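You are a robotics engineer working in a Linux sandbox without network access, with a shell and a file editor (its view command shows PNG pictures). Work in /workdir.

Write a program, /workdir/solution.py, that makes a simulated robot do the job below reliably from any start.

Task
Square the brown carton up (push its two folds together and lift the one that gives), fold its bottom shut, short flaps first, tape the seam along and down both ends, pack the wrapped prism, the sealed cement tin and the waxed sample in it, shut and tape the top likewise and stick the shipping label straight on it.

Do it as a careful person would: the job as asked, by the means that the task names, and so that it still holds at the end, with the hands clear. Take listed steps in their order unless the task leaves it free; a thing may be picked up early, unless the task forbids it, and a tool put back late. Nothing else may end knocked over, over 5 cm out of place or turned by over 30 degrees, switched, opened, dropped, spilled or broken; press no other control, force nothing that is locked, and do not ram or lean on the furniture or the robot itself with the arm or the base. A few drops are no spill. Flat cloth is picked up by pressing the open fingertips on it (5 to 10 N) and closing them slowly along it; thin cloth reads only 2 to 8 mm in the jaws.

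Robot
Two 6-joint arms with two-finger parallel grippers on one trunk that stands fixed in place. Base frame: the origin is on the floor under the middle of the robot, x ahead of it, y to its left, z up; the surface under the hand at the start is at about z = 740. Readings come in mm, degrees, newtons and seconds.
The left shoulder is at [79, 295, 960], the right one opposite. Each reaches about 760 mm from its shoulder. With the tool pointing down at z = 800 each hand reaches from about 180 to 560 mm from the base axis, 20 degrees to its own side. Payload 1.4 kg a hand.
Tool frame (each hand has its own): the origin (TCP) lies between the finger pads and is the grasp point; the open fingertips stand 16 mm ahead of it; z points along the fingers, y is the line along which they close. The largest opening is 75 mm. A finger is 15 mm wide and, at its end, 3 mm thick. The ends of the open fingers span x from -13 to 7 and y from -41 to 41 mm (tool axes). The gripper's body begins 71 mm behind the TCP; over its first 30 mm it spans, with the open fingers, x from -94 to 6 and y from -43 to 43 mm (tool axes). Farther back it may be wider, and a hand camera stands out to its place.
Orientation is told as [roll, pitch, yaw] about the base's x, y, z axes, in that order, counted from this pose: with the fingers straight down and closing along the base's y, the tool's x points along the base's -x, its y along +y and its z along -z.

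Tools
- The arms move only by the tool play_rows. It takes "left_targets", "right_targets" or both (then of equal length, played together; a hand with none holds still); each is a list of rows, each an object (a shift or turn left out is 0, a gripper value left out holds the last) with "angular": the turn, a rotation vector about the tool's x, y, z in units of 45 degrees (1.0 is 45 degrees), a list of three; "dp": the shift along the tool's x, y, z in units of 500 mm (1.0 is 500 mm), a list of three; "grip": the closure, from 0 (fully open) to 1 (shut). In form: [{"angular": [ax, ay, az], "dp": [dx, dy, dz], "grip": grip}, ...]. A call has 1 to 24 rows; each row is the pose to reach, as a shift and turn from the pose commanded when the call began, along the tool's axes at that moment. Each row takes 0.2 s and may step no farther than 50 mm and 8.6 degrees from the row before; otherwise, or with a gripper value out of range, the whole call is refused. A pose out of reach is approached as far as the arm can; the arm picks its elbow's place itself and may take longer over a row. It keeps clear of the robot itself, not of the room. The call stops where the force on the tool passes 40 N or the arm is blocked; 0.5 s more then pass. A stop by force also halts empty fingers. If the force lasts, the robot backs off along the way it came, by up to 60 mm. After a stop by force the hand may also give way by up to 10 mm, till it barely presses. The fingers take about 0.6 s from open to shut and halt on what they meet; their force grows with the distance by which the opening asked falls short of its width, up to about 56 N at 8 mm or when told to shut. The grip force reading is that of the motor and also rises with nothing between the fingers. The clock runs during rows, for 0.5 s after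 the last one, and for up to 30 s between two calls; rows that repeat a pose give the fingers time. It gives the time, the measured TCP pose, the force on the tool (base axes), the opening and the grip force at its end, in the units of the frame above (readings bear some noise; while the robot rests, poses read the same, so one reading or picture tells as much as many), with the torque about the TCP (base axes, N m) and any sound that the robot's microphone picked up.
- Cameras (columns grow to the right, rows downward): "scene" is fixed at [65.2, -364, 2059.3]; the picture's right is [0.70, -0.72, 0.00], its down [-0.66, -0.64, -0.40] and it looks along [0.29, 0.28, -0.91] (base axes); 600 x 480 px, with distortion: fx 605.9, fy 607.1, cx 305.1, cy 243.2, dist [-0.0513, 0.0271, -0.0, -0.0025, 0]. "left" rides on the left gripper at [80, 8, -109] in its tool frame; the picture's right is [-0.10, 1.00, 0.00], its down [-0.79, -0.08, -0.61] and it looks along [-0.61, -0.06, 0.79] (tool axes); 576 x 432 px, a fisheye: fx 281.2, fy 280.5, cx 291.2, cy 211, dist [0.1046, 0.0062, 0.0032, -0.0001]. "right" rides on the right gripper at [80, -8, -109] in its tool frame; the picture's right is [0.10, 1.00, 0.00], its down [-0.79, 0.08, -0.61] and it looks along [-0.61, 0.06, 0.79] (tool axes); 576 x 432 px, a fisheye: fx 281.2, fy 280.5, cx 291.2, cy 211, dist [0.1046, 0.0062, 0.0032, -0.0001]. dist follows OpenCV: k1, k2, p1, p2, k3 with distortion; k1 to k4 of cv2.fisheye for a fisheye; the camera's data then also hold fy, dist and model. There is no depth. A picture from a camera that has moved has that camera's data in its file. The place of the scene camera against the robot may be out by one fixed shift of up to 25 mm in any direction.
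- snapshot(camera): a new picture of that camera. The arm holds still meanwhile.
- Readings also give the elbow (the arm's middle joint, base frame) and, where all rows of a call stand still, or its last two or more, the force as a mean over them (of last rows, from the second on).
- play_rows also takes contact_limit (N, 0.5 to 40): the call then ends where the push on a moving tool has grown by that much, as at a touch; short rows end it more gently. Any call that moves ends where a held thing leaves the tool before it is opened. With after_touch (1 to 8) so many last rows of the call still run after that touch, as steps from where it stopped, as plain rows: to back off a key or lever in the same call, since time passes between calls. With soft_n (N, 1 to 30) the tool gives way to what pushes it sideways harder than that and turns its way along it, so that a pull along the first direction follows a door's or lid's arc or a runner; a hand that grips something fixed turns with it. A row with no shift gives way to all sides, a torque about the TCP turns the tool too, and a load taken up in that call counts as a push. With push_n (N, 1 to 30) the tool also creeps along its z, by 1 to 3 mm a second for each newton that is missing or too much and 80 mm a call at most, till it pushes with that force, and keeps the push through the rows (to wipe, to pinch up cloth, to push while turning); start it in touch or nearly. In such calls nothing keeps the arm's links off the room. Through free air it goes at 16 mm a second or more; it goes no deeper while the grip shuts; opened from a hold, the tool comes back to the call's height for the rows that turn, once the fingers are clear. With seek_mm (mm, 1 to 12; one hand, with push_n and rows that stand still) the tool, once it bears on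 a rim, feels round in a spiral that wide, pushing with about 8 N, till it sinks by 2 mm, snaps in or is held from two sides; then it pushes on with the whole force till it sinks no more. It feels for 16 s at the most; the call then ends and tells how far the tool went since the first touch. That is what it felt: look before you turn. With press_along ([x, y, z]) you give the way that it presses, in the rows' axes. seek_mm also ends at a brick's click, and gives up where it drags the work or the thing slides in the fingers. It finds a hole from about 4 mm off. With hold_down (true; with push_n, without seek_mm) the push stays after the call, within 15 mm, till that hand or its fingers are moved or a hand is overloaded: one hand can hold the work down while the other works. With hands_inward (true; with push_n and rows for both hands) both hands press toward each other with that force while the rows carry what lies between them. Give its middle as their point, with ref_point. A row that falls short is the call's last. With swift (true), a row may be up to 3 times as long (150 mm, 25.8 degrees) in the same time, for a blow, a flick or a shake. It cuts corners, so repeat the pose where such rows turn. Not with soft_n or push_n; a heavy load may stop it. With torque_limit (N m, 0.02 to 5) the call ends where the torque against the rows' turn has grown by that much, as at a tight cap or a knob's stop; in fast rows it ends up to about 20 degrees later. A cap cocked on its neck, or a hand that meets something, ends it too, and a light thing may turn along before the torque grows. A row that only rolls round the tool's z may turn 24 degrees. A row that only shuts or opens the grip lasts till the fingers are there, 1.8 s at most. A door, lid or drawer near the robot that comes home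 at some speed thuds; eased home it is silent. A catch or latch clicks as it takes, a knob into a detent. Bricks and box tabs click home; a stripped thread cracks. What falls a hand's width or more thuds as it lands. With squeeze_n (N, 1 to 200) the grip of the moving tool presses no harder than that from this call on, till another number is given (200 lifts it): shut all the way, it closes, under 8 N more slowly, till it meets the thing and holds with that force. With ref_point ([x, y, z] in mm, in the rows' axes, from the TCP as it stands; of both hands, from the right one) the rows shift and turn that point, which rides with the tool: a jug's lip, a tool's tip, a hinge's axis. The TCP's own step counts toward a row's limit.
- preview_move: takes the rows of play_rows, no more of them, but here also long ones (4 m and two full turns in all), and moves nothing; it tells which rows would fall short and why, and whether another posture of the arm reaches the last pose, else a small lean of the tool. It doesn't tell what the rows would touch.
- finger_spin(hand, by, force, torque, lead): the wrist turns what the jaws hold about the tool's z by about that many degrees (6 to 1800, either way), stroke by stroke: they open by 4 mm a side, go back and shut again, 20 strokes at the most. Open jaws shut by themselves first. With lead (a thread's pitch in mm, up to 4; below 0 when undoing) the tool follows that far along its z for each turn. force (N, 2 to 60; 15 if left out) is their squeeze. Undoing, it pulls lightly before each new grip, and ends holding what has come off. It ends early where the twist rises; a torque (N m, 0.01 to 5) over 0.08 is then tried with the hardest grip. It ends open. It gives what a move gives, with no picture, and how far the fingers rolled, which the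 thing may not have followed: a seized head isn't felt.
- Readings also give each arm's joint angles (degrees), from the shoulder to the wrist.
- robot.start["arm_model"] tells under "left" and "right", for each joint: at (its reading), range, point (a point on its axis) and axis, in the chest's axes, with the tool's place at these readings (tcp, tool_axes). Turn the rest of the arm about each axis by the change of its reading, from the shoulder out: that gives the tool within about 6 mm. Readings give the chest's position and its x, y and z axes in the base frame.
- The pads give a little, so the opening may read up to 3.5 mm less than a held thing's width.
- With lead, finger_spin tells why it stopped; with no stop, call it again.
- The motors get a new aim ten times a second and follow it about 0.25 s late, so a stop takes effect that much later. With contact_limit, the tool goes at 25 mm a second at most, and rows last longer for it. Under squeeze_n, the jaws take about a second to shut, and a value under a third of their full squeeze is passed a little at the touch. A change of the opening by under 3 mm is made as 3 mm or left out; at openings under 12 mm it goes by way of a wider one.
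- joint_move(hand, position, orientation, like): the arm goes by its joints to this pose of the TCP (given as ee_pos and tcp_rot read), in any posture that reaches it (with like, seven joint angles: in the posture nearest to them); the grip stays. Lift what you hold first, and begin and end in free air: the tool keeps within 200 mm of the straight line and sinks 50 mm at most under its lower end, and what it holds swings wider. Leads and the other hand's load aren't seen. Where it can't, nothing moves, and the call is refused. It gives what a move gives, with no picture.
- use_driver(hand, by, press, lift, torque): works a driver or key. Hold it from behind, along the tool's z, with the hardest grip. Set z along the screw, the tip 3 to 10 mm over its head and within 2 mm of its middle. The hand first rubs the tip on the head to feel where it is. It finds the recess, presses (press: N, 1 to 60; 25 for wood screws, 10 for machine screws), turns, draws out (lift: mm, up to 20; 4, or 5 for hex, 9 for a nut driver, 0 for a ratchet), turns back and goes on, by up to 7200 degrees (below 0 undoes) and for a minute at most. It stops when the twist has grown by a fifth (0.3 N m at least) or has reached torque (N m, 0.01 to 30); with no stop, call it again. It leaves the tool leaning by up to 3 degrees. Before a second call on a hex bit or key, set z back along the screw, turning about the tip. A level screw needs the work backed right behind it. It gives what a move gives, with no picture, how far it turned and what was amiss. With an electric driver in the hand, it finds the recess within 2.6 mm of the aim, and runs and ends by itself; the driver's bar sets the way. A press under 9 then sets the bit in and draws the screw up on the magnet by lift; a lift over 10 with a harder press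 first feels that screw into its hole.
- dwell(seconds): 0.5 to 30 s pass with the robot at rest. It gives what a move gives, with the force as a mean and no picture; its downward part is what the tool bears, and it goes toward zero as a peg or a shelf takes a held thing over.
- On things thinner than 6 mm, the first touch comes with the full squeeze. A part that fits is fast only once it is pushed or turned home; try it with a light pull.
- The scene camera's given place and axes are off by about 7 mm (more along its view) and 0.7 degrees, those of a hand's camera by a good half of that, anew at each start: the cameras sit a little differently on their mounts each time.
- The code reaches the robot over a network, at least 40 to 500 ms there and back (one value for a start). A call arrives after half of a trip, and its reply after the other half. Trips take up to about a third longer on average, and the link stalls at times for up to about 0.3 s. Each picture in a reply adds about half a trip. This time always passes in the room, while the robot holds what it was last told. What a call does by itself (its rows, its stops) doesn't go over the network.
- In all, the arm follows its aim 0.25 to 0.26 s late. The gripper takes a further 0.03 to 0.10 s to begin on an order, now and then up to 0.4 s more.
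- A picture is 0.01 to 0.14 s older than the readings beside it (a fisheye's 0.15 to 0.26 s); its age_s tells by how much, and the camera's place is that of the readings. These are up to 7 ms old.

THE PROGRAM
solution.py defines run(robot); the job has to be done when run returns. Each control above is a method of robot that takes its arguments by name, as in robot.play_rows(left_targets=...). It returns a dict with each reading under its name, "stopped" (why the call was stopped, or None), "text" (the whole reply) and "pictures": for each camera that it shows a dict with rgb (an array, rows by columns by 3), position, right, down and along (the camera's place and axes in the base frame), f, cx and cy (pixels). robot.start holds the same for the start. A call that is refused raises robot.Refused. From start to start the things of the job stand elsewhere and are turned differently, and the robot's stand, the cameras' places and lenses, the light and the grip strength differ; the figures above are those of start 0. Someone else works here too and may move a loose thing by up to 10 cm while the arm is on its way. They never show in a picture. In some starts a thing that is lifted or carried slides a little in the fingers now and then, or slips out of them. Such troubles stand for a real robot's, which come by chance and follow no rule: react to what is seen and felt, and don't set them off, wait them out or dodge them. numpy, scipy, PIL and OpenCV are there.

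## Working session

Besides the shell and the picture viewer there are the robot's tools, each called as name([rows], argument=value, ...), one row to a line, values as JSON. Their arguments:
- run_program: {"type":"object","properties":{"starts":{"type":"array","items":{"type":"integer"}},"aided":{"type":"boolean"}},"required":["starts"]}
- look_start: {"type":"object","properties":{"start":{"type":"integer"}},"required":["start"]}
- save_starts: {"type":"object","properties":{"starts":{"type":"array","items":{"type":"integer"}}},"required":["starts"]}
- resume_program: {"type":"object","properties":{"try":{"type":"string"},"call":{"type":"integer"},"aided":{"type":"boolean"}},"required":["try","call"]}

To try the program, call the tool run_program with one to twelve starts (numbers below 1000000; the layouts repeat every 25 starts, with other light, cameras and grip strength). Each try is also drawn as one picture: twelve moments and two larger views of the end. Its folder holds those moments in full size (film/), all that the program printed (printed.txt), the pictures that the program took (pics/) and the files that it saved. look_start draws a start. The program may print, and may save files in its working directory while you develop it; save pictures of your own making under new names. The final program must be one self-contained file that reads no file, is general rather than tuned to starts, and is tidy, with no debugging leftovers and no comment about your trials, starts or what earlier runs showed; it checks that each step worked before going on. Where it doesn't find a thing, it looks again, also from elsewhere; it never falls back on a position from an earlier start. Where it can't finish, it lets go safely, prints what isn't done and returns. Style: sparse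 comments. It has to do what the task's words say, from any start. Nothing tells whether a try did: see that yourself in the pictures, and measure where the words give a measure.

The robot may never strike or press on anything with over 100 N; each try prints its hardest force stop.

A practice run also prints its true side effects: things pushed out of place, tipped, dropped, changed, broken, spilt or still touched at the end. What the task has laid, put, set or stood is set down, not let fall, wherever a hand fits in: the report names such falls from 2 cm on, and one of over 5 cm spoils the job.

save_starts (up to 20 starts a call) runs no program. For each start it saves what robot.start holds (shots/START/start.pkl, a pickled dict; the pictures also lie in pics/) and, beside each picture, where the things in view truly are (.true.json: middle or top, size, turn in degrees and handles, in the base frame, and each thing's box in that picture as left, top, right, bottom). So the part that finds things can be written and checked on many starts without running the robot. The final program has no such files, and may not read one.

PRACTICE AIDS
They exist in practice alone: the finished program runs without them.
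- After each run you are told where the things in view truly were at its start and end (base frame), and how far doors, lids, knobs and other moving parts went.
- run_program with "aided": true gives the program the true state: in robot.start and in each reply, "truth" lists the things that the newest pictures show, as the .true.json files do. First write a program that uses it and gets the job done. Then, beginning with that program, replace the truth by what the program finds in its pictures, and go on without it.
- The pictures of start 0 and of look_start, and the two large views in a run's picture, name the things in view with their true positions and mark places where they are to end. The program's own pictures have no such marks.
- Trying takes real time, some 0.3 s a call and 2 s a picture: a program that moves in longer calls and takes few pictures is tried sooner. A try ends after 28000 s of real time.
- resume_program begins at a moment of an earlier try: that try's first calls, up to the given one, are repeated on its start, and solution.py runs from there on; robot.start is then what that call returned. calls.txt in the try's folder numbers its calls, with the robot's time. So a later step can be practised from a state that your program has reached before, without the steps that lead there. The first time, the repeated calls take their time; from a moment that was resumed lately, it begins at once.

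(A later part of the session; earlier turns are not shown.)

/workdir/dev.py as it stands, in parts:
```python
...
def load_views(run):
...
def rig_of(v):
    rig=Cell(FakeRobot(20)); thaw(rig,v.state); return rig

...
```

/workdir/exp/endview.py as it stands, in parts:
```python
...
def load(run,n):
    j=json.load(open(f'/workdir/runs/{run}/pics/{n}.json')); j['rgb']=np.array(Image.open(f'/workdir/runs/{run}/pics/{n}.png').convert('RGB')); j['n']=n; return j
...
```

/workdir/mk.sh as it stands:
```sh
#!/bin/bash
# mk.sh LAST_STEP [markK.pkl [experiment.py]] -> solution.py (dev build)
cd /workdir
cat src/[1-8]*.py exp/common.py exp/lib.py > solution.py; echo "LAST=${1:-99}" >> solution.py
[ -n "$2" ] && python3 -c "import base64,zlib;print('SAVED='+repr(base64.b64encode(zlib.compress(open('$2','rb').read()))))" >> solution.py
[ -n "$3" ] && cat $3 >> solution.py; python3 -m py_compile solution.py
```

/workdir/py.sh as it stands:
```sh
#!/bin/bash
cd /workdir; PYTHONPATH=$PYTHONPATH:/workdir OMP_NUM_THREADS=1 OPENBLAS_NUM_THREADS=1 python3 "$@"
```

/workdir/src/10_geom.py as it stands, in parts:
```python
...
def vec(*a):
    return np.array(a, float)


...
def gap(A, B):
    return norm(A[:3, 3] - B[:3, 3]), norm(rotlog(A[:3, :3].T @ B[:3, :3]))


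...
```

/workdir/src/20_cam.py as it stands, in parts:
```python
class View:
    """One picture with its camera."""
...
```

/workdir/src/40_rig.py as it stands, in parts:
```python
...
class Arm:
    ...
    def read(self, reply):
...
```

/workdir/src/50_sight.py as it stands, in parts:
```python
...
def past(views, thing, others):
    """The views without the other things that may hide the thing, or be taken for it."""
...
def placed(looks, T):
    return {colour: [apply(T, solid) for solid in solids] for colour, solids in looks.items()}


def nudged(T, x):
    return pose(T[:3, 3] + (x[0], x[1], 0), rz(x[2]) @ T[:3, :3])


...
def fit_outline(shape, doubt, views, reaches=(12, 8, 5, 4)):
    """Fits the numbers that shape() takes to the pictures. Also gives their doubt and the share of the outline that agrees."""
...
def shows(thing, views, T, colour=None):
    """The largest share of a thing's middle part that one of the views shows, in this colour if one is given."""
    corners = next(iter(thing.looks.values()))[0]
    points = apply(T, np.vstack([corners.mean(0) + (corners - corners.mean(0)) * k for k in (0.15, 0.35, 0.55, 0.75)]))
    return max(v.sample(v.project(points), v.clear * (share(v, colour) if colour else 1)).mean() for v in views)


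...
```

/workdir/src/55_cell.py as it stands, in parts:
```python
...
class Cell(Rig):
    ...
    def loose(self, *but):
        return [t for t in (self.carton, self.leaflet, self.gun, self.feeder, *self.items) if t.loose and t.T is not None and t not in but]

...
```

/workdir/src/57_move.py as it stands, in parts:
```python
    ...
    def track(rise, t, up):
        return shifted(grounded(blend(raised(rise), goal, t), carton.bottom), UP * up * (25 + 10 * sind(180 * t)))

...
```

run_program(starts=[109,110,111,112,114])

```text
start 109: the program ran to its end; ended at 1237 s after 563 calls; force stops 0; side effects: none; picture: runs/139_start109/film.png
truly, at the start (base frame, mm): brown carton middle [468.0, -155.0, 742.0], turned -92.0 degrees; wrapped prism middle [342.0, 135.0, 760.0], turned 89.0 degrees; brown carton inside top [423.0, -154.0, 818.0], turned -92.0 degrees; sealed cement tin middle [474.0, 86.0, 760.0], turned 41.0 degrees; waxed sample middle [475.0, 201.0, 760.0], turned -66.0 degrees; shipping label middle [575.0, 67.0, 815.0], turned -92.0 degrees; brown carton left bottom flap middle [384.0, -118.0, 748.0], turned to 0.0 degrees (shut 90.0, open 0.0); brown carton front bottom flap middle [379.0, -153.0, 742.0], turned to 0.0 degrees (shut 90.0, open 0.0); brown carton left wall middle [469.0, -120.0, 748.0], turned to 2.0 degrees (shut 90.0, open 0.0); brown carton back bottom flap middle [375.0, -302.0, 751.0], turned to 0.0 degrees (shut 90.0, open 0.0); label feeder middle [601.0, 66.0, 777.0], turned -92.0 degrees; brown carton left top flap middle [554.0, -123.0, 748.0], turned to 0.0 degrees (shut 90.0, open 0.0); brown carton back wall middle [464.0, -305.0, 751.0], turned to 178.0 degrees (shut 90.0, open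 0.0); brown carton front top flap middle [557.0, -158.0, 742.0], turned to 0.0 degrees (shut 90.0, open 0.0); brown carton back top flap middle [552.0, -308.0, 751.0], turned to 0.0 degrees (shut 90.0, open 0.0)
truly, at the end (base frame, mm): brown carton middle [432.0, -301.0, 792.0], turned 116.0 degrees; shipping label middle [484.0, -273.0, 845.0], turned -153.0 degrees; red tape gun middle [464.0, -546.0, 769.0], turned 10.0 degrees; brown carton left wall middle [549.0, -367.0, 792.0], turned to 89.0 degrees (shut 90.0, open 0.0); brown carton left top flap middle [532.0, -333.0, 839.0], turned to 90.0 degrees (shut 90.0, open 0.0); brown carton front top flap middle [466.0, -285.0, 843.0], turned to 90.3 degrees (shut 90.0, open 0.0); brown carton back top flap middle [534.0, -248.0, 843.0], turned to 90.2 degrees (shut 90.0, open 0.0); brown carton right top flap middle [468.0, -200.0, 839.0], turned to 90.0 degrees (shut 90.0, open 0.0); brown carton back wall middle [569.0, -232.0, 792.0], turned to 91.0 degrees (shut 90.0, open 0.0); brown carton right wall middle [451.0, -166.0, 792.0], turned to 89.0 degrees (shut 90.0, open 0.0)
truly, parts that move: brown carton left bottom flap turns from 90 (shut) to 0 (open) degrees: 0 at the start, -0.5 to 143 on the way, 89.7 at the end; brown carton front bottom flap turns from 90 (shut) to 0 (open) degrees: 0 at the start, 0 to 90.3 on the way, 90 at the end; brown carton left wall turns from 90 (shut) to 0 (open) degrees: 2 at the start, 2 to 135 on the way, 89 at the end; brown carton back bottom flap turns from 90 (shut) to 0 (open) degrees: 0 at the start, -2 to 90 on the way, 90 at the end; brown carton left top flap turns from 90 (shut) to 0 (open) degrees: 0 at the start, -0.3 to 124.6 on the way, 90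 at the end; brown carton back wall turns from 90 (shut) to 0 (open) degrees: 178 at the start, 45 to 178 on the way, 91 at the end; brown carton front top flap turns from 90 (shut) to 0 (open) degrees: 0 at the start, -1.5 to 90.3 on the way, 90.3 at the end; brown carton back top flap turns from 90 (shut) to 0 (open) degrees: 0 at the start, -1.3 to 90.3 on the way, 90.2 at the end
setback: the wrapped prism is not in the jaws
done

start 110: the program ran to its end; ended at 1296 s after 558 calls; force stops 0; side effects: none; picture: runs/139_start110/film.png
truly, at the start (base frame, mm): brown carton middle [530.0, -124.0, 742.0], turned -88.0 degrees; wrapped prism middle [386.0, 93.0, 760.0], turned -110.0 degrees; brown carton inside top [486.0, -126.0, 818.0], turned -88.0 degrees; sealed cement tin middle [487.0, 254.0, 760.0], turned -42.0 degrees; waxed sample middle [539.0, 134.0, 760.0], turned -78.0 degrees; shipping label middle [622.0, 105.0, 815.0], turned -88.0 degrees; brown carton left bottom flap middle [444.0, -92.0, 748.0], turned to 0.0 degrees (shut 90.0, open 0.0); brown carton front bottom flap middle [441.0, -127.0, 742.0], turned to 0.0 degrees (shut 90.0, open 0.0); brown carton back bottom flap middle [447.0, -277.0, 751.0], turned to 0.0 degrees (shut 90.0, open 0.0); brown carton left wall middle [529.0, -89.0, 748.0], turned to 2.0 degrees (shut 90.0, open 0.0); brown carton back wall middle [536.0, -274.0, 751.0], turned to 178.0 degrees (shut 90.0, open 0.0)
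truly, at the end (base frame, mm): brown carton middle [421.0, -301.0, 792.0], turned 115.0 degrees; shipping label middle [514.0, -258.0, 845.0], turned -155.0 degrees; red tape gun middle [559.0, -512.0, 769.0], turned 12.0 degrees; brown carton left wall middle [538.0, -369.0, 792.0], turned to 89.5 degrees (shut 90.0, open 0.0); brown carton left top flap middle [521.0, -334.0, 839.0], turned to 89.9 degrees (shut 90.0, open 0.0); brown carton front top flap middle [455.0, -285.0, 843.0], turned to 90.2 degrees (shut 90.0, open 0.0); brown carton back top flap middle [525.0, -251.0, 843.0], turned to 90.3 degrees (shut 90.0, open 0.0); brown carton back wall middle [560.0, -234.0, 792.0], turned to 90.5 degrees (shut 90.0, open 0.0); brown carton right top flap middle [459.0, -201.0, 839.0], turned to 89.9 degrees (shut 90.0, open 0.0); brown carton right wall middle [443.0, -166.0, 792.0], turned to 89.5 degrees (shut 90.0, open 0.0)
truly, parts that move: brown carton left bottom flap turns from 90 (shut) to 0 (open) degrees: 0 at the start, 0 to 140.4 on the way, 89.7 at the end; brown carton front bottom flap turns from 90 (shut) to 0 (open) degrees: 0 at the start, 0 to 90.3 on the way, 90 at the end; brown carton back bottom flap turns from 90 (shut) to 0 (open) degrees: 0 at the start, -2.9 to 90.3 on the way, 90 at the end; brown carton left wall turns from 90 (shut) to 0 (open) degrees: 2 at the start, 2 to 135 on the way, 89.5 at the end; brown carton back wall turns from 90 (shut) to 0 (open) degrees: 178 at the start, 45 to 178 on the way, 90.5 at the end; brown carton back top flap turns from 90 (shut) to 0 (open) degrees: 0 at the start, -1.4 to 90.3 on the way, 90.3 at the end; brown carton left top flap turns from 90 (shut) to 0 (open) degrees: 0 at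 the start, -0.2 to 126.1 on the way, 89.9 at the end; brown carton front top flap turns from 90 (shut) to 0 (open) degrees: 0 at the start, -1.5 to 90.3 on the way, 90.2 at the end
done

start 111: the program ran to its end; ended at 1229 s after 483 calls; force stops 0; side effects: ship carton on the floor; picture: runs/139_start111/film.png
truly, at the start (base frame, mm): brown carton middle [558.0, -281.0, 742.0], turned -115.0 degrees; wrapped prism middle [563.0, 95.0, 760.0], turned 86.0 degrees; brown carton inside top [517.0, -262.0, 818.0], turned -115.0 degrees; sealed cement tin middle [538.0, -50.0, 760.0], turned 150.0 degrees; waxed sample middle [637.0, -95.0, 760.0], turned 3.0 degrees; shipping label middle [718.0, -1.0, 815.0], turned -102.0 degrees; brown carton front bottom flap middle [477.0, -243.0, 742.0], turned to 0.0 degrees (shut 90.0, open 0.0); brown carton left bottom flap middle [496.0, -213.0, 748.0], turned to 0.0 degrees (shut 90.0, open 0.0); brown carton back bottom flap middle [414.0, -379.0, 751.0], turned to 0.0 degrees (shut 90.0, open 0.0); brown carton right bottom flap middle [402.0, -413.0, 744.0], turned to -0.0 degrees (shut 90.0, open 0.0); brown carton left wall middle [572.0, -249.0, 748.0], turned to 2.0 degrees (shut 90.0, open 0.0); brown carton back wall middle [494.0, -417.0, 751.0], turned to 178.0 degrees (shut 90.0, open 0.0)
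truly, at the end (base frame, mm): brown carton middle [448.0, 109.0, 114.0], turned -66.0 degrees; wrapped prism middle [630.0, 276.0, 760.0], turned 128.0 degrees; sealed cement tin middle [537.0, 248.0, 760.0], turned 156.0 degrees; waxed sample middle [358.0, -550.0, 760.0], turned -12.0 degrees; shipping label middle [718.0, -1.0, 815.0], turned -102.0 degrees; red tape gun middle [495.0, -660.0, 769.0], turned 3.0 degrees
truly, parts that move: brown carton front bottom flap turns from 90 (shut) to 0 (open) degrees: 0 at the start, -3.2 to 0 on the way, 0 at the end; brown carton left bottom flap turns from 90 (shut) to 0 (open) degrees: 0 at the start, -4.5 to 3.4 on the way, -1.3 at the end; brown carton back bottom flap turns from 90 (shut) to 0 (open) degrees: 0 at the start, -1.7 to 3.8 on the way, 0.6 at the end; brown carton right bottom flap turns from 90 (shut) to 0 (open) degrees: -0 at the start, -0 to 0.3 on the way, 0.3 at the end; brown carton left wall turns from 90 (shut) to 0 (open) degrees: 2 at the start, 2 to 135 on the way, 84.3 at the end; brown carton back wall turns from 90 (shut) to 0 (open) degrees: 178 at the start, 45 to 178 on the way, 95.7 at the end; brown carton back top flap turns from 90 (shut) to 0 (open) degrees: 0 at the start, 0 to 0.2 on the way, 0.2 at the end; brown carton front top flap turns from 90 (shut) to 0 (open) degrees: 0 at the start, 0 to 1.2 on the way, 0.7 at the end
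setback: the wrapped prism is not in the jaws
setback: the wrapped prism is not in the jaws
setback: the carton is out of reach
setback: the carton is out of reach
setback: the wrapped prism is not in the jaws
setback: the carton is out of reach
setback: no place for the carton is in reach
setback: the carton is not to be found
setback: the carton is not to be found
setback: no place for the carton is in reach
setback: the carton is not to be found
setback: the carton is not to be found
setback: the carton is not to be found
setback: the carton is not to be found
setback: no place for the carton is in reach
not done: folding the long bottom flaps, taping the bottom, turning the carton over, packing the prism, packing the tin, packing the sample, folding the short top flaps, folding the long top flaps, taping the top, sticking the label on, putting the tape gun back

start 112: the program ran to its end; ended at 1455 s after 604 calls; force stops 0; side effects: none; picture: runs/139_start112/film.png
truly, at the start (base frame, mm): brown carton middle [339.0, -275.0, 742.0], turned -90.0 degrees; wrapped prism middle [409.0, 55.0, 760.0], turned 79.0 degrees; brown carton inside top [295.0, -274.0, 818.0], turned -90.0 degrees; sealed cement tin middle [355.0, -84.0, 760.0], turned 81.0 degrees; waxed sample middle [539.0, 126.0, 760.0], turned -88.0 degrees; shipping label middle [555.0, -56.0, 815.0], turned -93.0 degrees; brown carton left bottom flap middle [254.0, -239.0, 748.0], turned to 0.0 degrees (shut 90.0, open 0.0); brown carton left wall middle [339.0, -240.0, 748.0], turned to 2.0 degrees (shut 90.0, open 0.0); brown carton front bottom flap middle [250.0, -274.0, 742.0], turned to 0.0 degrees (shut 90.0, open 0.0); brown carton left top flap middle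 [424.0, -240.0, 748.0], turned to 0.0 degrees (shut 90.0, open 0.0); brown carton back bottom flap middle [250.0, -424.0, 751.0], turned to 0.0 degrees (shut 90.0, open 0.0); brown carton front top flap middle [428.0, -275.0, 742.0], turned to 0.0 degrees (shut 90.0, open 0.0); brown carton back wall middle [339.0, -425.0, 751.0], turned to 178.0 degrees (shut 90.0, open 0.0); brown carton back top flap middle [427.0, -425.0, 751.0], turned to 0.0 degrees (shut 90.0, open 0.0); label feeder middle [581.0, -57.0, 777.0], turned -93.0 degrees
truly, at the end (base frame, mm): brown carton middle [400.0, -330.0, 792.0], turned 120.0 degrees; shipping label middle [485.0, -276.0, 845.0], turned -150.0 degrees; red tape gun middle [424.0, -656.0, 769.0], turned -5.0 degrees; brown carton left wall middle [523.0, -388.0, 792.0], turned to 89.8 degrees (shut 90.0, open 0.0); brown carton left top flap middle [504.0, -355.0, 839.0], turned to 89.9 degrees (shut 90.0, open 0.0); brown carton front top flap middle [433.0, -311.0, 843.0], turned to 90.2 degrees (shut 90.0, open 0.0); brown carton back top flap middle [500.0, -271.0, 843.0], turned to 90.3 degrees (shut 90.0, open 0.0); brown carton right top flap middle [429.0, -227.0, 839.0], turned to 89.9 degrees (shut 90.0, open 0.0)
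truly, parts that move: brown carton left bottom flap turns from 90 (shut) to 0 (open) degrees: 0 at the start, 0 to 135.1 on the way, 89.7 at the end; brown carton left wall turns from 90 (shut) to 0 (open) degrees: 2 at the start, 2 to 135 on the way, 89.8 at the end; brown carton front bottom flap turns from 90 (shut) to 0 (open) degrees: 0 at the start, -0.1 to 90.3 on the way, 90 at the end; brown carton left top flap turns from 90 (shut) to 0 (open) degrees: 0 at the start, 0 to 124.5 on the way, 89.9 at the end; brown carton back bottom flap turns from 90 (shut) to 0 (open) degrees: 0 at the start, -1.3 to 90.3 on the way, 90 at the end; brown carton front top flap turns from 90 (shut) to 0 (open) degrees: 0 at the start, -1.5 to 90.3 on the way, 90.2 at the end; brown carton back wall turns from 90 (shut) to 0 (open) degrees: 178 at the start, 45 to 178 on the way, 90.2 at the end; brown carton back top flap turns from 90 (shut) to 0 (open) degrees: 0 at the start, -0.4 to 90.3 on the way, 90.3 at the end
setback: stopped in row 8 (left hand): the held thing left the tool; the commanded pose is now the measured one
setback: stopped in row 10 (right hand): the held thing left the tool; the commanded pose is now the measured one
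done

start 114: the program ran to its end; ended at 1436 s after 647 calls; force stops 0; side effects: none; picture: runs/139_start114/film.png
truly, at the start (base frame, mm): wrapped prism middle [375.0, 96.0, 760.0], turned -91.0 degrees; brown carton inside top [477.0, -168.0, 818.0], turned -129.0 degrees; sealed cement tin middle [493.0, 70.0, 760.0], turned -174.0 degrees; waxed sample middle [643.0, 181.0, 760.0], turned -56.0 degrees; shipping label middle [659.0, 37.0, 815.0], turned -115.0 degrees; brown carton back bottom flap middle [348.0, -257.0, 751.0], turned to 0.0 degrees (shut 90.0, open 0.0); brown carton right bottom flap middle [330.0, -287.0, 744.0], turned to -0.0 degrees (shut 90.0, open 0.0); brown carton back wall middle [418.0, -313.0, 751.0], turned to 178.0 degrees (shut 90.0, open 0.0); brown carton front bottom flap middle [442.0, -140.0, 742.0], turned to 0.0 degrees (shut 90.0, open 0.0); brown carton left bottom flap middle [467.0, -115.0, 748.0], turned to 0.0 degrees (shut 90.0, open 0.0); brown carton left wall middle [533.0, -168.0, 748.0], turned to 2.0 degrees (shut 90.0, open 0.0); brown carton back top flap middle [487.0, -368.0, 751.0], turned to 0.0 degrees (shut 90.0, open 0.0); brown carton front top flap middle [581.0, -251.0, 742.0], turned to 0.0 degrees (shut 90.0, open 0.0); brown carton left top flap middle [600.0, -221.0, 748.0], turned to 0.0 degrees (shut 90.0, open 0.0); red tape gun middle [483.0, -557.0, 769.0], turned 10.0 degrees; label feeder middle [682.0, 26.0, 777.0], turned -115.0 degrees
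truly, at the end (base frame, mm): brown carton middle [447.0, -273.0, 792.0], turned 118.0 degrees; shipping label middle [530.0, -225.0, 845.0], turned -151.0 degrees; red tape gun middle [490.0, -556.0, 769.0], turned 11.0 degrees; brown carton left wall middle [567.0, -335.0, 792.0], turned to 89.8 degrees (shut 90.0, open 0.0); brown carton left top flap middle [549.0, -301.0, 839.0], turned to 90.0 degrees (shut 90.0, open 0.0); brown carton front top flap middle [480.0, -255.0, 843.0], turned to 90.2 degrees (shut 90.0, open 0.0); brown carton back top flap middle [548.0, -218.0, 843.0], turned to 90.3 degrees (shut 90.0, open 0.0); brown carton right top flap middle [479.0, -171.0, 839.0], turned to 90.0 degrees (shut 90.0, open 0.0); brown carton back wall middle [582.0, -199.0, 792.0], turned to 90.2 degrees (shut 90.0, open 0.0)
truly, parts that move: brown carton back bottom flap turns from 90 (shut) to 0 (open) degrees: 0 at the start, -2.3 to 90.3 on the way, 90 at the end; brown carton right bottom flap turns from 90 (shut) to 0 (open) degrees: -0 at the start, -0 to 137.1 on the way, 89.7 at the end; brown carton back wall turns from 90 (shut) to 0 (open) degrees: 178 at the start, 45 to 178 on the way, 90.2 at the end; brown carton front bottom flap turns from 90 (shut) to 0 (open) degrees: 0 at the start, -0.1 to 90.3 on the way, 90 at the end; brown carton left bottom flap turns from 90 (shut) to 0 (open) degrees: 0 at the start, -0.5 to 134.5 on the way, 89.7 at the end; brown carton left wall turns from 90 (shut) to 0 (open) degrees: 2 at the start, 2 to 135 on the way, 89.8 at the end; brown carton back top flap turns from 90 (shut) to 0 (open) degrees: 0 at the start, -0.7 to 90.3 on the way, 90.3 at the end; brown carton front top flap turns from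 90 (shut) to 0 (open) degrees: 0 at the start, -1.5 to 90.3 on the way, 90.2 at the end
setback: stopped in row 6 (left hand): the held thing left the tool; the commanded pose is now the measured one
setback: the tape gun has slipped in the fingers
done
```

```bash
cd /workdir; ./mk.sh 3; python3 - <<'EOF'
from PIL import Image
Image.open('/workdir/runs/139_start111/film.png').crop((0,0,1280,600)).save('/workdir/v/a.png')
EOF
```

```text
(no output)
```

View /workdir/v/a.png

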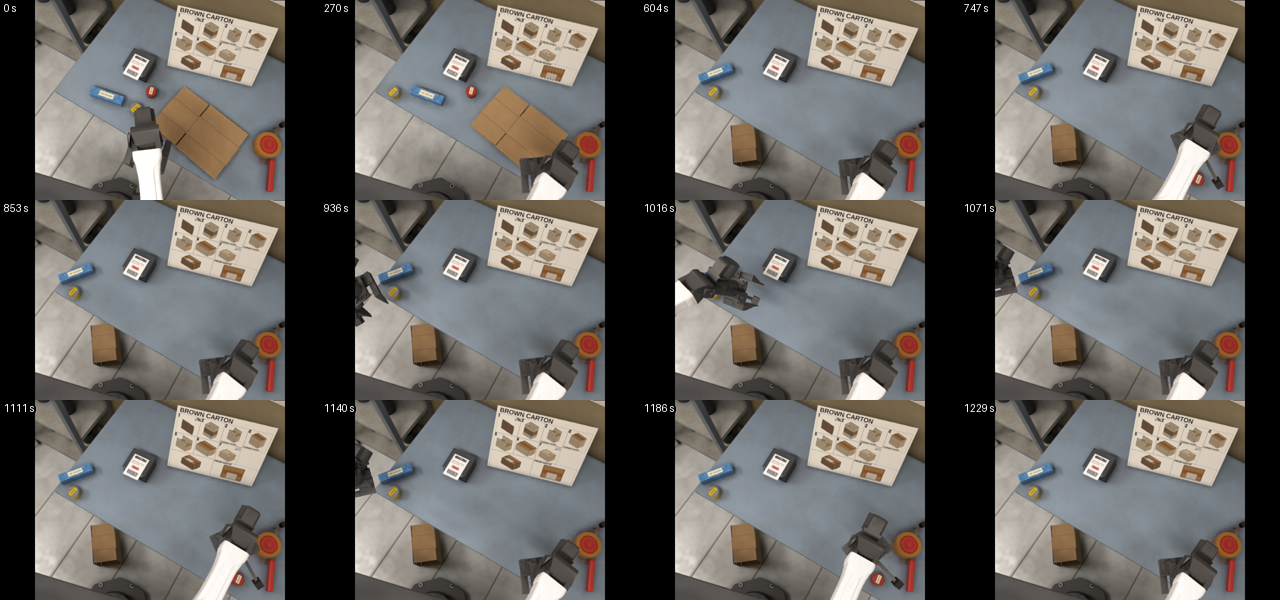

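run_program(starts=[111], aided=true)

```text
start 111: the program ran to its end; ended at 666 s after 310 calls; force stops 1, the hardest at 40 N; side effects: none; picture: runs/140_start111/film.png
truly, at the start (base frame, mm): brown carton middle [558.0, -281.0, 742.0], turned -115.0 degrees; wrapped prism middle [563.0, 95.0, 760.0], turned 86.0 degrees; brown carton inside top [517.0, -262.0, 818.0], turned -115.0 degrees; sealed cement tin middle [538.0, -50.0, 760.0], turned 150.0 degrees; waxed sample middle [637.0, -95.0, 760.0], turned 3.0 degrees; shipping label middle [718.0, -1.0, 815.0], turned -102.0 degrees; brown carton front bottom flap middle [477.0, -243.0, 742.0], turned to 0.0 degrees (shut 90.0, open 0.0); brown carton left bottom flap middle [496.0, -213.0, 748.0], turned to 0.0 degrees (shut 90.0, open 0.0); brown carton back bottom flap middle [414.0, -379.0, 751.0], turned to 0.0 degrees (shut 90.0, open 0.0); brown carton right bottom flap middle [402.0, -413.0, 744.0], turned to -0.0 degrees (shut 90.0, open 0.0); brown carton left wall middle [572.0, -249.0, 748.0], turned to 2.0 degrees (shut 90.0, open 0.0); brown carton back wall middle [494.0, -417.0, 751.0], turned to 178.0 degrees (shut 90.0, open 0.0)
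truly, at the end (base frame, mm): brown carton middle [406.0, -79.0, 866.0], turned -79.0 degrees; wrapped prism middle [628.0, 279.0, 760.0], turned 127.0 degrees; brown carton inside top [482.0, -64.0, 911.0], turned -79.0 degrees; sealed cement tin middle [537.0, 246.0, 760.0], turned 141.0 degrees; waxed sample middle [347.0, -553.0, 760.0], turned 4.0 degrees; shipping label middle [718.0, -1.0, 815.0], turned -102.0 degrees; brown carton right wall middle [504.0, -175.0, 866.0], turned to 88.8 degrees (shut 90.0, open 0.0); brown carton right bottom flap middle [497.0, -138.0, 921.0], turned to 78.7 degrees (shut 90.0, open 0.0); brown carton front bottom flap middle [406.0, -79.0, 955.0], turned to -0.1 degrees (shut 90.0, open 0.0); red tape gun middle [495.0, -660.0, 769.0], turned 3.0 degrees; brown carton right top flap middle [504.0, -175.0, 782.0], turned to 0.4 degrees (shut 90.0, open 0.0); brown carton left wall middle [460.0, 44.0, 866.0], turned to 88.8 degrees (shut 90.0, open 0.0); brown carton left bottom flap middle [467.0, 7.0, 918.0], turned to 83.2 degrees (shut 90.0, open 0.0); brown carton front top flap middle [406.0, -79.0, 778.0], turned to -0.3 degrees (shut 90.0, open 0.0); brown carton left top flap middle [460.0, 44.0, 782.0], turned to 0.2 degrees (shut 90.0, open 0.0)
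truly, parts that move: brown carton front bottom flap turns from 90 (shut) to 0 (open) degrees: 0 at the start, -5 to 0 on the way, -0.1 at the end; brown carton left bottom flap turns from 90 (shut) to 0 (open) degrees: 0 at the start, -0.9 to 137.8 on the way, 83.2 at the end; brown carton back bottom flap turns from 90 (shut) to 0 (open) degrees: 0 at the start, -1.6 to 0 on the way, -1.2 at the end; brown carton right bottom flap turns from 90 (shut) to 0 (open) degrees: -0 at the start, -0.1 to 130.5 on the way, 78.7 at the end; brown carton left wall turns from 90 (shut) to 0 (open) degrees: 2 at the start, 2 to 135 on the way, 88.8 at the end; brown carton back wall turns from 90 (shut) to 0 (open) degrees: 178 at the start, 45 to 178 on the way, 91.2 at the end; brown carton back top flap turns from 90 (shut) to 0 (open) degrees: 0 at the start, 0 to 1.5 on the way, 1.5 at the end; brown carton front top flap turns from 90 (shut) to 0 (open) degrees: 0 at the start, -0.5 to 1.3 on the way, -0.3 at the end
setback: stopped in row 6 (left hand): the held thing left the tool; the commanded pose is now the measured one
setback: the wrapped prism is not in the jaws
setback: the carton is out of reach
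setback: the carton is out of reach
setback: the wrapped prism is not in the jaws
setback: the carton is out of reach
setback: the wrapped prism is not in the jaws
setback: stopped in row 14 (right hand): the force on the tool passed its limit at 40 N (the readings are from after the stop); the commanded pose is now the measured one
```

```bash
cd /workdir && sed -n '/== 2/,$p' runs/140_start111/log.txt | grep -v '!!' | sed 's/stopped in.*one//; s/wrapped //; s/sealed cement //; s/ cpu.*//; s/ [-0-9 ]*\/[-0-9 ]*$//' | cut -c1-125; grep -n "thud\|stopped" runs/139_start111/calls.txt | head -5
```

```text
== 2 squaring the carton #39 t64
position squaring_cost (556 -281 -115) here 999
   goal (466 -70 -92) 60
shift tin left (534 -51 -90) to (534 248 -84) 5
    own 42 tin 0.65 (534 -48 -90) err 4 0 0 0
   took tin 52.9
TROUBLE 48  ['square', 'position', 'make_room', 'shift_item', 'bring_over', 'travel']
position squaring_cost (556 -281 -115) here 999
   goal (466 -70 -92) 59
shift tin left (551 -59 -90) to (534 248 -84) 5
    own 60 tin 0.68 (552 -57 -90) err 4 1 0 0
   took tin 52.9
shift prism left (560 96 -94) to (508 152 -29) 18
    own 76 prism 0.93 (565 100 -94) err 5 -2 0 0
   took prism 44.0
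TROUBLE 79 the prism is not in the jaws ['square', 'position', 'make_room', 'shift_item', 'take']
position squaring_cost (556 -280 -115) here 999
   goal (466 -54 -95) 71
TROUBLE 87 the carton is out of reach ['square', 'position', 'halfway']
position squaring_cost (556 -281 -115) here 999
   goal (466 -54 -95) 71
TROUBLE 93 the carton is out of reach ['square', 'position', 'halfway']
position squaring_cost (556 -280 -115) here 999
   goal (466 -52 -97) 57
shift prism left (562 98 -95) to (508 152 -30) 18
    own 102 prism 0.90 (568 98 -94) err 3 -4 0 1
   took prism 44.0
TROUBLE 106 the prism is not in the jaws ['square', 'position', 'make_room', 'shift_item', 'take']
position squaring_cost (556 -280 -115) here 999
   goal (466 -54 -95) 71
TROUBLE 114 the carton is out of reach ['square', 'position', 'halfway']
position squaring_cost (556 -280 -115) here 999
   goal (466 -54 -95) 62
shift prism left (562 98 -95) to (508 152 -30) 18
    own 123 prism 0.91 (567 100 -95) err 5 -3 0 0
   took prism 44.0
TROUBLE 128 the prism is not in the jaws ['square', 'position', 'make_room', 'shift_item', 'take']
position squaring_cost (556 -280 -115) here 999
   goal (466 -54 -95) 58
shift prism left (564 98 -95) to (508 152 -31) 18
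    own 139 prism 0.91 (571 98 -95) err 3 -4 0 0
   took prism 43.7
shift waxed sample right (635 -94 -90) to (351 -546 -90) 5
    own 157 waxed sample 0.89 (640 -92 -90) err 3 3 0 0
   took waxed sample 48.5
   dragged 3 -2 0 [ 4.  -1.7 -4.1] 1 -5 0 [ 1.3 -3.6  0.3]
position squaring_cost (470 -51 -96) here 40
shift prism left (507 148 -32) to (630 280 -54) 5
    own 195 prism 0.00 (507 151 -32) err 3 -2 0 0
   took prism 40.0
   clamp 3 -1 -3 F -15 -2 2 | -9 -5 0 F 15 2 0 |
TROUBLE 218  ['square', 'push_folds', 'clamp_flat']
   swing 8 -10 0 3 #241 th 11 off 1 2 0 rot
   pushed 8 #242 th 11 off 1 2 0 rot
   swing 47 -20 2 5 #244 th 52 off 1 3 0 rot
   apart -31
   swing 66 -8 2 4 #246 th 62 off 1 2 0 rot
   apart -16
   swing 89 -10 -4 1 #248 th 93 off 2 0 0 rot
   apart -20
   swing 95 -5 -1 -7 #250 th 99 off 2 0 0 rot
   swing 141 9 2 6 #255 th 135 off -8 4 0 rot
   swing 88 -1 -1 -2 #258 th 92 off 0 -4 0 rot
== 3 folding the short bottom flaps #263 t558
position short_cost (460 -31 818 z->170) here 999
   goal (476 -58 -79) 29
   stand left 20 -52 77 110 [ 0.9  0.  -0.5] 9
   raised #268 th 87 off -3 26 -34 rot
   stood #273 th 86 off 22 53 -18 rot
position short_cost (477 -65 -78) here 21
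   trued #286 th 90 off 3 3 0 rot
   left #289 th 90 off 3 3 0 rot
   in [4, 7] #303 th 89 off 2 5 0 rot
== 4 folding the long bottom flaps #310 t666
```

```bash
cd /workdir && python3 - <<'EOF'
from PIL import Image, ImageDraw
import glob,numpy as np
F=sorted(glob.glob('runs/139_start111/pics/*scene.png'))
I=[Image.open(f).convert('RGB') for f in F]
def warm(i):
    a=np.array(i)[330:380,150:185].astype(float); return (a[...,0]/a[...,2]).mean()
k=next(k for k in range(len(I)) if all(warm(i)>1.4 for i in I[k:k+3]))
M=Image.new('RGB',(1120,448))
for j,n in enumerate(range(k-7,k+1)):
    i=I[n].resize((280,224)); ImageDraw.Draw(i).text((2,2),F[n][-13:],fill=(0,255,0)); M.paste(i,(j%4*280,j//4*224))
M.save('v/a.png')
EOF
```

```text
<stdin>:6: RuntimeWarning: divide by zero encountered in divide
```

View /workdir/v/a.png

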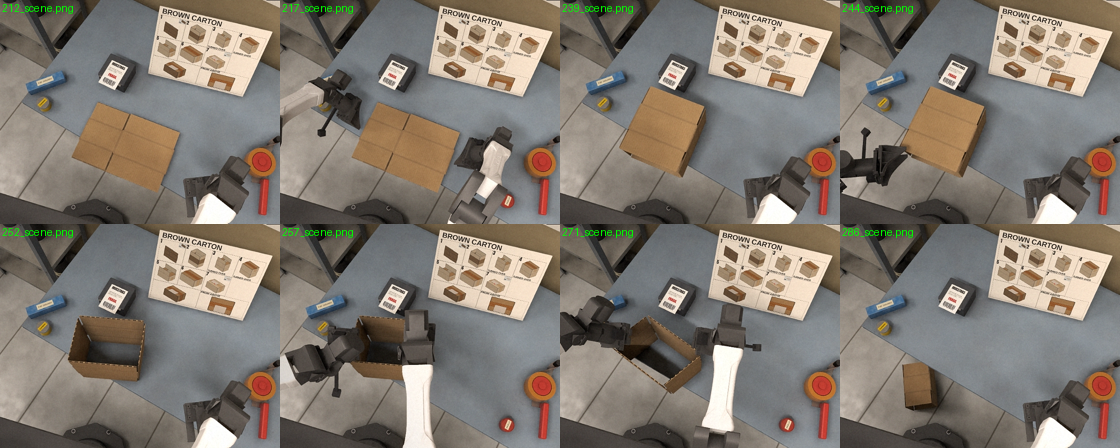

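```bash
cd /workdir && awk '/^def long_for|^def crease_for|^def span/{exit} {print}' src/65_fold.py | head -125; sed -n 110,132p src/55_cell.py; grep -n "^def halfway" -A52 src/57_move.py | cut -d- -f2-
```

```text
def astride(B, hand, along, across):
    """Axes of a hand that closes across the seam, leaning inward along it and away from the robot."""
    return B[:3, :3] @ rx(across) @ ry(SIDE[hand] * along) @ axes(-UP, x=(SIDE[hand], 0, 0))


def against(F, R, radius):
    """Pose of a shut hand that touches the outside of a flap at its middle, with its tip or with its side."""
    T = place(apply(F, (0, 0, radius)), R, TIP)
    p = apply(inv(F) @ T, SHUT_FINGERS)
    height = p[:, 0] + 2 * np.maximum(0, p[:, 2] - FLAP)
    weight = np.exp((height.min() - height) / 2)
    return shifted(T, F[:3, :3] @ (CARD / 2 - height.min(), -weight @ p[:, 1] / weight.sum(), 0))


def overfold(carton):
    """How far the short flaps can be pushed in."""
    return 140 if carton.lower == OPEN else 128


def short_for(rig, B, things):
    last, dice, near = overfold(rig.carton), rig.dice(), wall_plates(B) + flap_plates(B, 1)[2:]

    def touch(h, R, angle, off=0.0):
        F = flap_frame(B, 1, SIDES[0] * SIDE[h], angle)
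        return shifted(against(F, R, np.interp(angle, (90, 120), (58, 52))), F[:3, 0] * off)

    def options(h):
        for _ in range(70):
            along, across, spin = dice.uniform((20, -20, -25), (172 - last, 20, 25))
            way = functools.partial(touch, h, astride(B, h, along, across) @ rz(spin))
            yield abs(across) / 5 + abs(spin) / 10, ((way(*at), near) for at in ((0, 15), (50,), (90,), (last,), (65, 70))), way

    return choose_pair(rig, options, things)


def short_cost(rig, B, things):
    return total_of(lambda: short_for(rig, B, things)[0], lambda: truing_for(rig, B, things)[0] - 12 if rig.carton.lower == OPEN else 0)


def truing_for(rig, B, things):
    return choose_pair(rig, lambda h: pinches(rig.carton, int(h == "left"), [B]), things, (38, 38))


def true_up(rig):
    """Sets the corners square with a pinch on each short flap; askew, the carton would collapse when they are pushed."""
    B = rig.carton.T
    grasps = truing_for(rig, B, rig.things(rig.carton))[1]
    require(grasps, "the short flaps are out of reach")
    above = [B @ grasps[h] @ pose((0, 0, -45)) for h in HANDS]
    for h, T in zip(HANDS, above):
        rig.travel(h, T, rig.things(), opening=38)
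    rig.watch()
    rig.trim(*HANDS)
    rig.go_both(*[B @ grasps[h] for h in HANDS], mm=10)
    rig.run({h: [arm.aim] for h, arm in rig.arm.items()}, dict.fromkeys(HANDS, 0), rest=8)
    trace(rig, "trued")  # dev
    require(all(1.2 < arm.opening < 6 for arm in rig.arm.values()), "a short flap is not in the jaws")
    rig.run({h: [arm.aim] for h, arm in rig.arm.items()}, dict.fromkeys(HANDS, 32), rest=2)
    rig.go_both(*above, mm=15)
    trace(rig, "left")  # dev


def fold_short(rig):
    """Pushes both short flaps in at once, well past shut, and holds them there till their creases have set."""
    position(rig, short_cost, [(440, -30, -90)], carrying, 20)
    carton, B, last = rig.carton, rig.carton.T, overfold(rig.carton)
    ways = short_for(rig, B, rig.things(carton))[1]
    require(ways, "the short flaps are out of reach")

    def force(h, angle):
        return -flap_frame(B, 1, SIDES[0] * SIDE[h], angle)[:3, 0] * np.interp(angle, (0, 30), (0, 4))

    if carton.lower == carton.upper == OPEN:
        true_up(rig)
    for h in HANDS:
        rig.travel(h, ways[h](0, 15), rig.things(), opening=0)
    rig.watch()
    rig.trim(*HANDS)
    rig.go_both(*[ways[h](0) for h in HANDS], mm=5)
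    angles = np.linspace(0, last, 29)[1:]
    rig.follow({h: [ways[h](a) for a in angles] for h in HANDS}, {h: [force(h, a) for a in angles] for h in HANDS}, 2, 4)
    carton.fold((80, 80) + carton.upper[2:])
    rig.call("dwell", seconds=12)
    trace(rig, f"in {[round(rig.arm[h].miss) for h in HANDS]}")  # dev
    rig.run({h: [ways[h](a, (last - a) / 4) for a in np.linspace(last, 65, 8)] for h in HANDS})
    rig.go_both(*[ways[h](65, 70) for h in HANDS])
    require(not upstanding(rig), "a short flap has not stayed down")


def upstanding(rig):
    """Looks at everything, and gives the flaps that should lie folded in but are seen standing against the table."""
    views, carton, found = rig.review(), rig.carton, []
    for side, angle in enumerate(carton.upper):
        points = apply(flap_frame(carton.T, 1, SIDES[side], 5), [(0, y, z) for y in range(-60, 61, 10) for z in (45, 55, 65)])
        seen = []
        for view in views:
            eye, px = view.T[:3, 3], view.project(points)
            behind = eye + (points - eye) * (eye[2] - TABLE) / np.maximum(eye[2] - points[:, 2:], 1)
            free = (view.sample(px, clear_of(view, rig.loose(), 4)) > 0.9) & [rig.inland(p) > 25 for p in behind]
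            seen += list(view.sample(px, share(view, "card"))[free])
        log("   flap", side, angle, len(seen), round(sum(seen))) if angle and sum(seen) > 2 else 0  # dev
        if angle > 30 and len(seen) > 5 and np.mean(seen) > 0.6:
            found.append(side)
    return found


    def follow_things(self, views, *but):
        """Takes note of the things that have been moved, and names them."""
        names = []
        for thing in self.loose(*but):
            steep = past([view for view in views if unit(view.T[:3, 3] - apply(thing.T, thing.middle))[2] > 0.6], thing, self.loose(thing))
            if steep and shows(thing, steep, thing.T) > 0.35:
                score, T = track(thing, steep, thing.T)
                if score > 0.55 and not close(thing, T, 12 if thing is self.carton else 20, 7):
                    dev_found(self, thing, score, T, "MOVED")  # dev
                    thing.T = T
                    names.append(thing.name)
        return names

    def find_carton(self, views):
        """As it lies or in one of the guessed poses; till it is square, also how far it stands open."""
        carton = self.carton
        if isinstance(carton, Blank) and carton.T is not None:
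            carton.open_to(corner_of(carton, views))
        self.find(carton, views, *self.guesses)
        self.guesses = []
        if abs(wrap(heading(carton.T) + 80)) > 90 if carton.T[2, 2] > 0.9 else carton.T[0, 2] > 0 and carton.upper == carton.lower:
            carton.T = turned(carton.T, rz(180), apply(carton.T, carton.middle))
```

```bash
cd /workdir && ls runs/139_start111/pics | grep png | awk -F_ '$1>=252 && $1<=290' | tr '\n' ' '; python3 - <<'EOF'
from PIL import Image
M=Image.new('RGB',(960,400))
for j,n in enumerate((257,271)):
    M.paste(Image.open(f'/workdir/runs/139_start111/pics/{n}_scene.png').convert('RGB').crop((90,160,360,385)).resize((480,400),Image.BICUBIC).point(lambda v:255*(v/255)**.7),(j*480,0))
M.save('/workdir/v/a.png')
EOF
```

```text
252_scene.png 253_left.png 254_right.png 257_scene.png 271_scene.png 286_scene.png 287_left.png 288_right.png 290_right.png 
```

View /workdir/v/a.png

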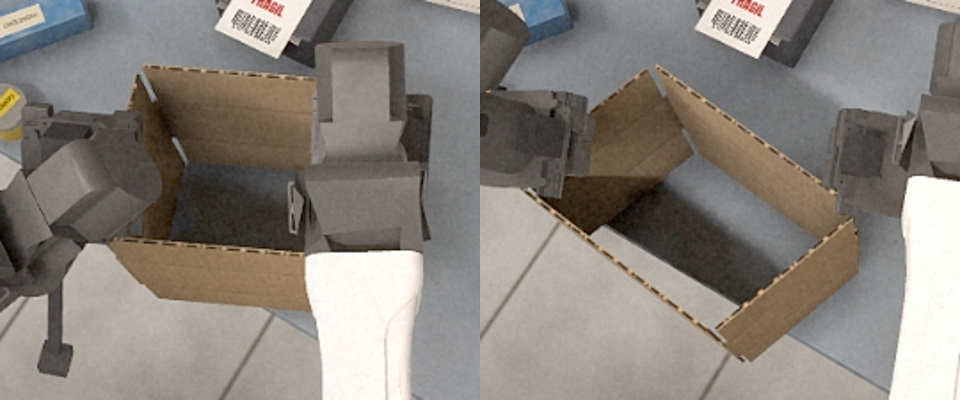

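```bash
cd /workdir; cat > /tmp/s.py <<'EOF'
exec(open('/workdir/dev.py').read())
def scores(v,rig):
    c=rig.carton; st=past([v],c,rig.loose(c))
    x,doubt,agreed=fit_outline(lambda x: placed(c.looks,nudged(c.T,x)),vec(12,12,6),st)
    s,T=track(c,st,c.T)
    return shows(c,st,c.T),agreed,doubt[:2].max(),s,*gap(T,c.T)
if len(sys.argv)<2:
    V=load_views('140_start111'); v=[v for v in V if v.camera=='scene' and 289<v.n<303][0]; rig=rig_of(v); print(np.round(scores(v,rig),2).tolist())
    w=View.__new__(View); v.rgb; w.__dict__.update(v.__dict__); w.rgb=np.array(Image.open('runs/139_start111/pics/271_scene.png').convert('RGB')); w.shares={}
    print(np.round(scores(w,rig),2).tolist()); sys.exit()
runs=sorted(os.listdir('runs'),key=lambda r:int(r.split('_')[0])); S=[]
for run in [r for r in runs if r[:3] in sys.argv[1:]]:
    V=load_views(run)
    for k,v in enumerate(V[:-2]):
        if v.camera!='scene' or v.step<2 or (V[k+1].camera,V[k+2].camera)==('left','right'): continue
        rig=rig_of(v)
        if rig.carton.loose: S.append((run,v.n,v.step,*scores(v,rig)))
        v.shares={}
pickle.dump(S,open(f'/tmp/w{sys.argv[1]}.pkl','wb'))
EOF
./py.sh /tmp/s.py; (./py.sh /tmp/s.py 127 128 134 & ./py.sh /tmp/s.py 136 138 140 126; wait); python3 - <<'EOF'
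import pickle,numpy as np
S=pickle.load(open('/tmp/w127.pkl','rb'))+pickle.load(open('/tmp/w136.pkl','rb'))
A=np.array([s[3:] for s in S]); print(len(S),np.percentile(A[:,1],[0,1,2,5,10,50]).round(2),(A[:,0]<.35).sum())
for s in sorted(S,key=lambda s:s[4])[:16]: print(*s[:3],np.round(s[3:],2).tolist())
import collections; print(collections.Counter(s[2] for s in S if s[3]<.35))
EOF
```

```text
[0.0, 0.94, 0.93, 0.0, 4.1, 0.15]
[0.0, 0.14, 2.43, 0.46, 37.97, 35.64]
2424 [0.01 0.01 0.08 0.26 0.43 0.86] 510
126_start30 139 3 [1.0, 0.01, 12.0, 0.31, 66.59, 1.55]
136_start107 352 7 [1.0, 0.01, 12.0, 0.19, 165.57, 40.74]
127_start56 302 7 [1.0, 0.01, 12.0, 0.55, 151.81, 11.84]
134_start60 354 7 [1.0, 0.01, 12.0, 0.0, 0.0, 0.0]
128_start34 422 7 [1.0, 0.01, 12.0, 0.58, 115.49, 17.06]
136_start108 400 7 [1.0, 0.01, 12.0, 0.0, 0.0, 0.0]
127_start36 403 7 [1.0, 0.01, 12.0, 0.0, 0.0, 0.0]
126_start35 146 3 [1.0, 0.01, 12.0, 0.29, 94.96, 3.92]
126_start31 306 7 [1.0, 0.01, 12.0, 0.0, 0.0, 0.0]
127_start55 348 7 [1.0, 0.01, 12.0, 0.74, 118.46, 10.09]
138_start117 344 7 [1.0, 0.01, 12.0, 0.0, 0.0, 0.0]
128_start45 308 7 [1.0, 0.01, 12.0, 0.55, 137.7, 13.79]
134_start47 331 7 [1.0, 0.01, 12.0, 0.6, 149.37, 22.99]
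126_start35 432 7 [1.0, 0.01, 12.0, 0.59, 142.94, 12.68]
128_start37 340 7 [1.0, 0.01, 12.0, 0.0, 0.0, 0.0]
134_start81 305 7 [1.0, 0.01, 12.0, 0.51, 150.63, 23.54]
Counter({3: 125, 4: 118, 11: 60, 10: 48, 5: 32, 12: 31, 13: 31, 2: 21, 8: 16, 7: 11, 9: 10, 14: 7})
```

```bash
cd /workdir && sed -n 92,135p src/48_things.py; grep -n "shows(" src/*.py | cut -c1-170; grep -n "def trace" -A5 exp/*.py | head -8 | cut -c1-200; grep -n "watch(" src/*.py | cut -c1-60 | tr '\n' ' '; grep -n "^def fit_outline" -A22 src/50_sight.py | cut -d- -f2-
```

```text
    def __init__(self, corner=0):
        self.tries = 0
        self.open_to(corner)

    @staticmethod
    def solids(corner):
        if corner < 6:
            walls = [(-110, 0), (110, 0), (260, 5), (260, 13), (40, 13), (-110, 7)]
            short = [(-107, 0), (110, 0), (257, 6), (257, 13), (40, 12), (-107, 6)]
            return {"card": [slab(walls, HEIGHT / 2), slab(short, RIM - 4),
                             block((-107, -RIM, 0), (107, RIM, CARD)), block((43, -RIM, 9), (257, RIM, 13))]}
        x, rise = LENGTH / 2 + CARD * sind(corner), vec(WIDTH * cosd(corner), WIDTH * sind(corner) + 2 * CARD)
        folds = np.array([(-x, 0), (x, 0), (x, 0) + rise, (-x, 0) + rise])
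        inner = folds + (rise / 2 - folds) * 0.04
        return {"card": [slab([folds[k - 1], folds[k], inner[k], inner[k - 1]], RIM - 4 * (1 - k % 2)) for k in range(4)]}

    def open_to(self, corner):
        self.corner, self.looks = corner, self.solids(corner)
        corners = np.vstack(self.looks["card"])
        self.boxes = ((tuple(corners.min(0)), tuple(corners.max(0))),)


class Carton(Thing):
    """The squared carton: x along it, z out of the end that is being worked on. `upper` holds that end's flap angles."""

    name, hint, period, tapings = "carton", "card", 180, 0

    def __init__(self, T, lower):
        self.T, self.lower, self.weight = T, lower, Blank.weight
        self.height = self.bottom = RIM if lower == OPEN else LID
        self.fold(OPEN)

    def solids(self, upper):
        plates = wall_plates(pose()) + flap_plates(pose(), 1, upper) + flap_plates(pose(), -1, self.lower)
        return {"card": [block(-p.half, p.half) @ p.R.T + p.mid for p in plates]}

    def stances(self):
        return [grounded(pose(R=R), self.bottom, self.top) for R in (rx(0), rx(90), rx(-90), ry(90), ry(-90))]

    def fold(self, upper):
        self.upper, self.looks, self.top = upper, self.solids(upper), LID + (RIM - LID) * cosd(min(upper))
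        self.boxes = (((-HALF[0], -HALF[1], -self.bottom), (HALF[0], HALF[1], self.top)),)

src/50_sight.py:198:def shows(thing, views, T, colour=None):
src/50_sight.py:208:    return agreed * (doubt[:2].max() < within and shows(thing, views, nudged(T, x), thing.hint) > 0.1), nudged(T, x)
src/50_sight.py:248:            best = sorted(views, key=lambda v: -shows(thing, [v], T) - 0.2 * (not v.fisheye))
src/55_cell.py:115:            if steep and shows(thing, steep, thing.T) > 0.35:
src/74_label.py:80:    waiting = shows(Feeder(), past(views, feeder, rig.loose(feeder)), feeder.T, "white") > 0.45
src/74_label.py:81:    log("   on feeder", round(shows(Feeder(), past(views, feeder, rig.loose(feeder)), feeder.T, "white"), 2))  # dev
exp/lib.py:21:def trace(rig,name=''):
exp/lib.py-22-    if DEV['aided']: rig.look('scene')
exp/lib.py-23-    B,th=truth_box(DEV['now']); P=true_pose(rig.carton,DEV['now'])
exp/lib.py-24-    log('  ',name,f"#{DEV['n']}",*([] if P is None else[f'th {th:.0f} off',ints((inv(rig.carton.T)@P)[:3,3]),'rot',ints(rotlog((inv(rig.carton.T)@P)[:3,:3])),flaps(DEV['now'])]))
exp/lib.py-25-def dev_trouble(rig,t):
exp/lib.py-26-    if isinstance(t,rig.robot.Refused): DEV['n']+=1
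src/55_cell.py:140:    def watch(self, *hands): src/57_move.py:165:    rig.watch(hand) src/57_move.py:267:        rig.watch(*HANDS) src/57_move.py:294:    rig.watch(hand) src/60_square.py:98:    rig.watch(*HANDS) src/60_square.py:162:        rig.watch() src/65_fold.py:54:    rig.watch() src/65_fold.py:79:    rig.watch() src/65_fold.py:170:        rig.watch("right") src/65_fold.py:210:    rig.watch("left") src/72_pack.py:101:    rig.watch() src/74_label.py:64:    rig.watch() src/74_label.py:110:    rig.watch(other) 155:def fit_outline(shape, doubt, views, reaches=(12, 8, 5, 4)):
    """Fits the numbers that shape() takes to the pictures. Also gives their doubt and the share of the outline that agrees."""
    def misfit(x):
        corners = {colour: np.vstack(solids) for colour, solids in shape(x * doubt).items()}
        return np.concatenate([[0]] + [((w @ corners[colour] - p) * n).sum(1) for _, colour, w, p, n, _ in found])

    x = np.zeros(len(doubt))
    for reach in reaches:
        found = list(traced(shape(x * doubt), views, reach))
        x, left = robust_fit(misfit, x, reach / 2.5, 0.25, 1)
    return x * doubt, left * doubt, (np.abs(misfit(x)) < 3.5).sum() / (4 + sum(f[-1] for f in found))


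def agreement(looks, views, shifts, depth):
    """How well the outline agrees with the pictures after each of the shifts."""
    total, count = np.zeros(len(shifts)), 1
    for view, (colour, solids) in itertools.product(views, looks.items()):
        weights, normals = silhouette(solids, view.T[:3, 3], np.ptp(np.vstack(solids), axis=0).max() / 12)
        if len(weights):
            inner, outer = (view.project(weights @ np.vstack(solids) + side * depth * normals + shifts[:, None]) for side in (-1, 1))
            own = share(view, colour)
            value = view.sample(inner, own) * (1 - view.sample(outer, own)) * view.sample(outer, view.clear) - view.sample(inner, share(view, "table"))
            total += (value * view.sample(inner, view.clear)).sum(1)
```

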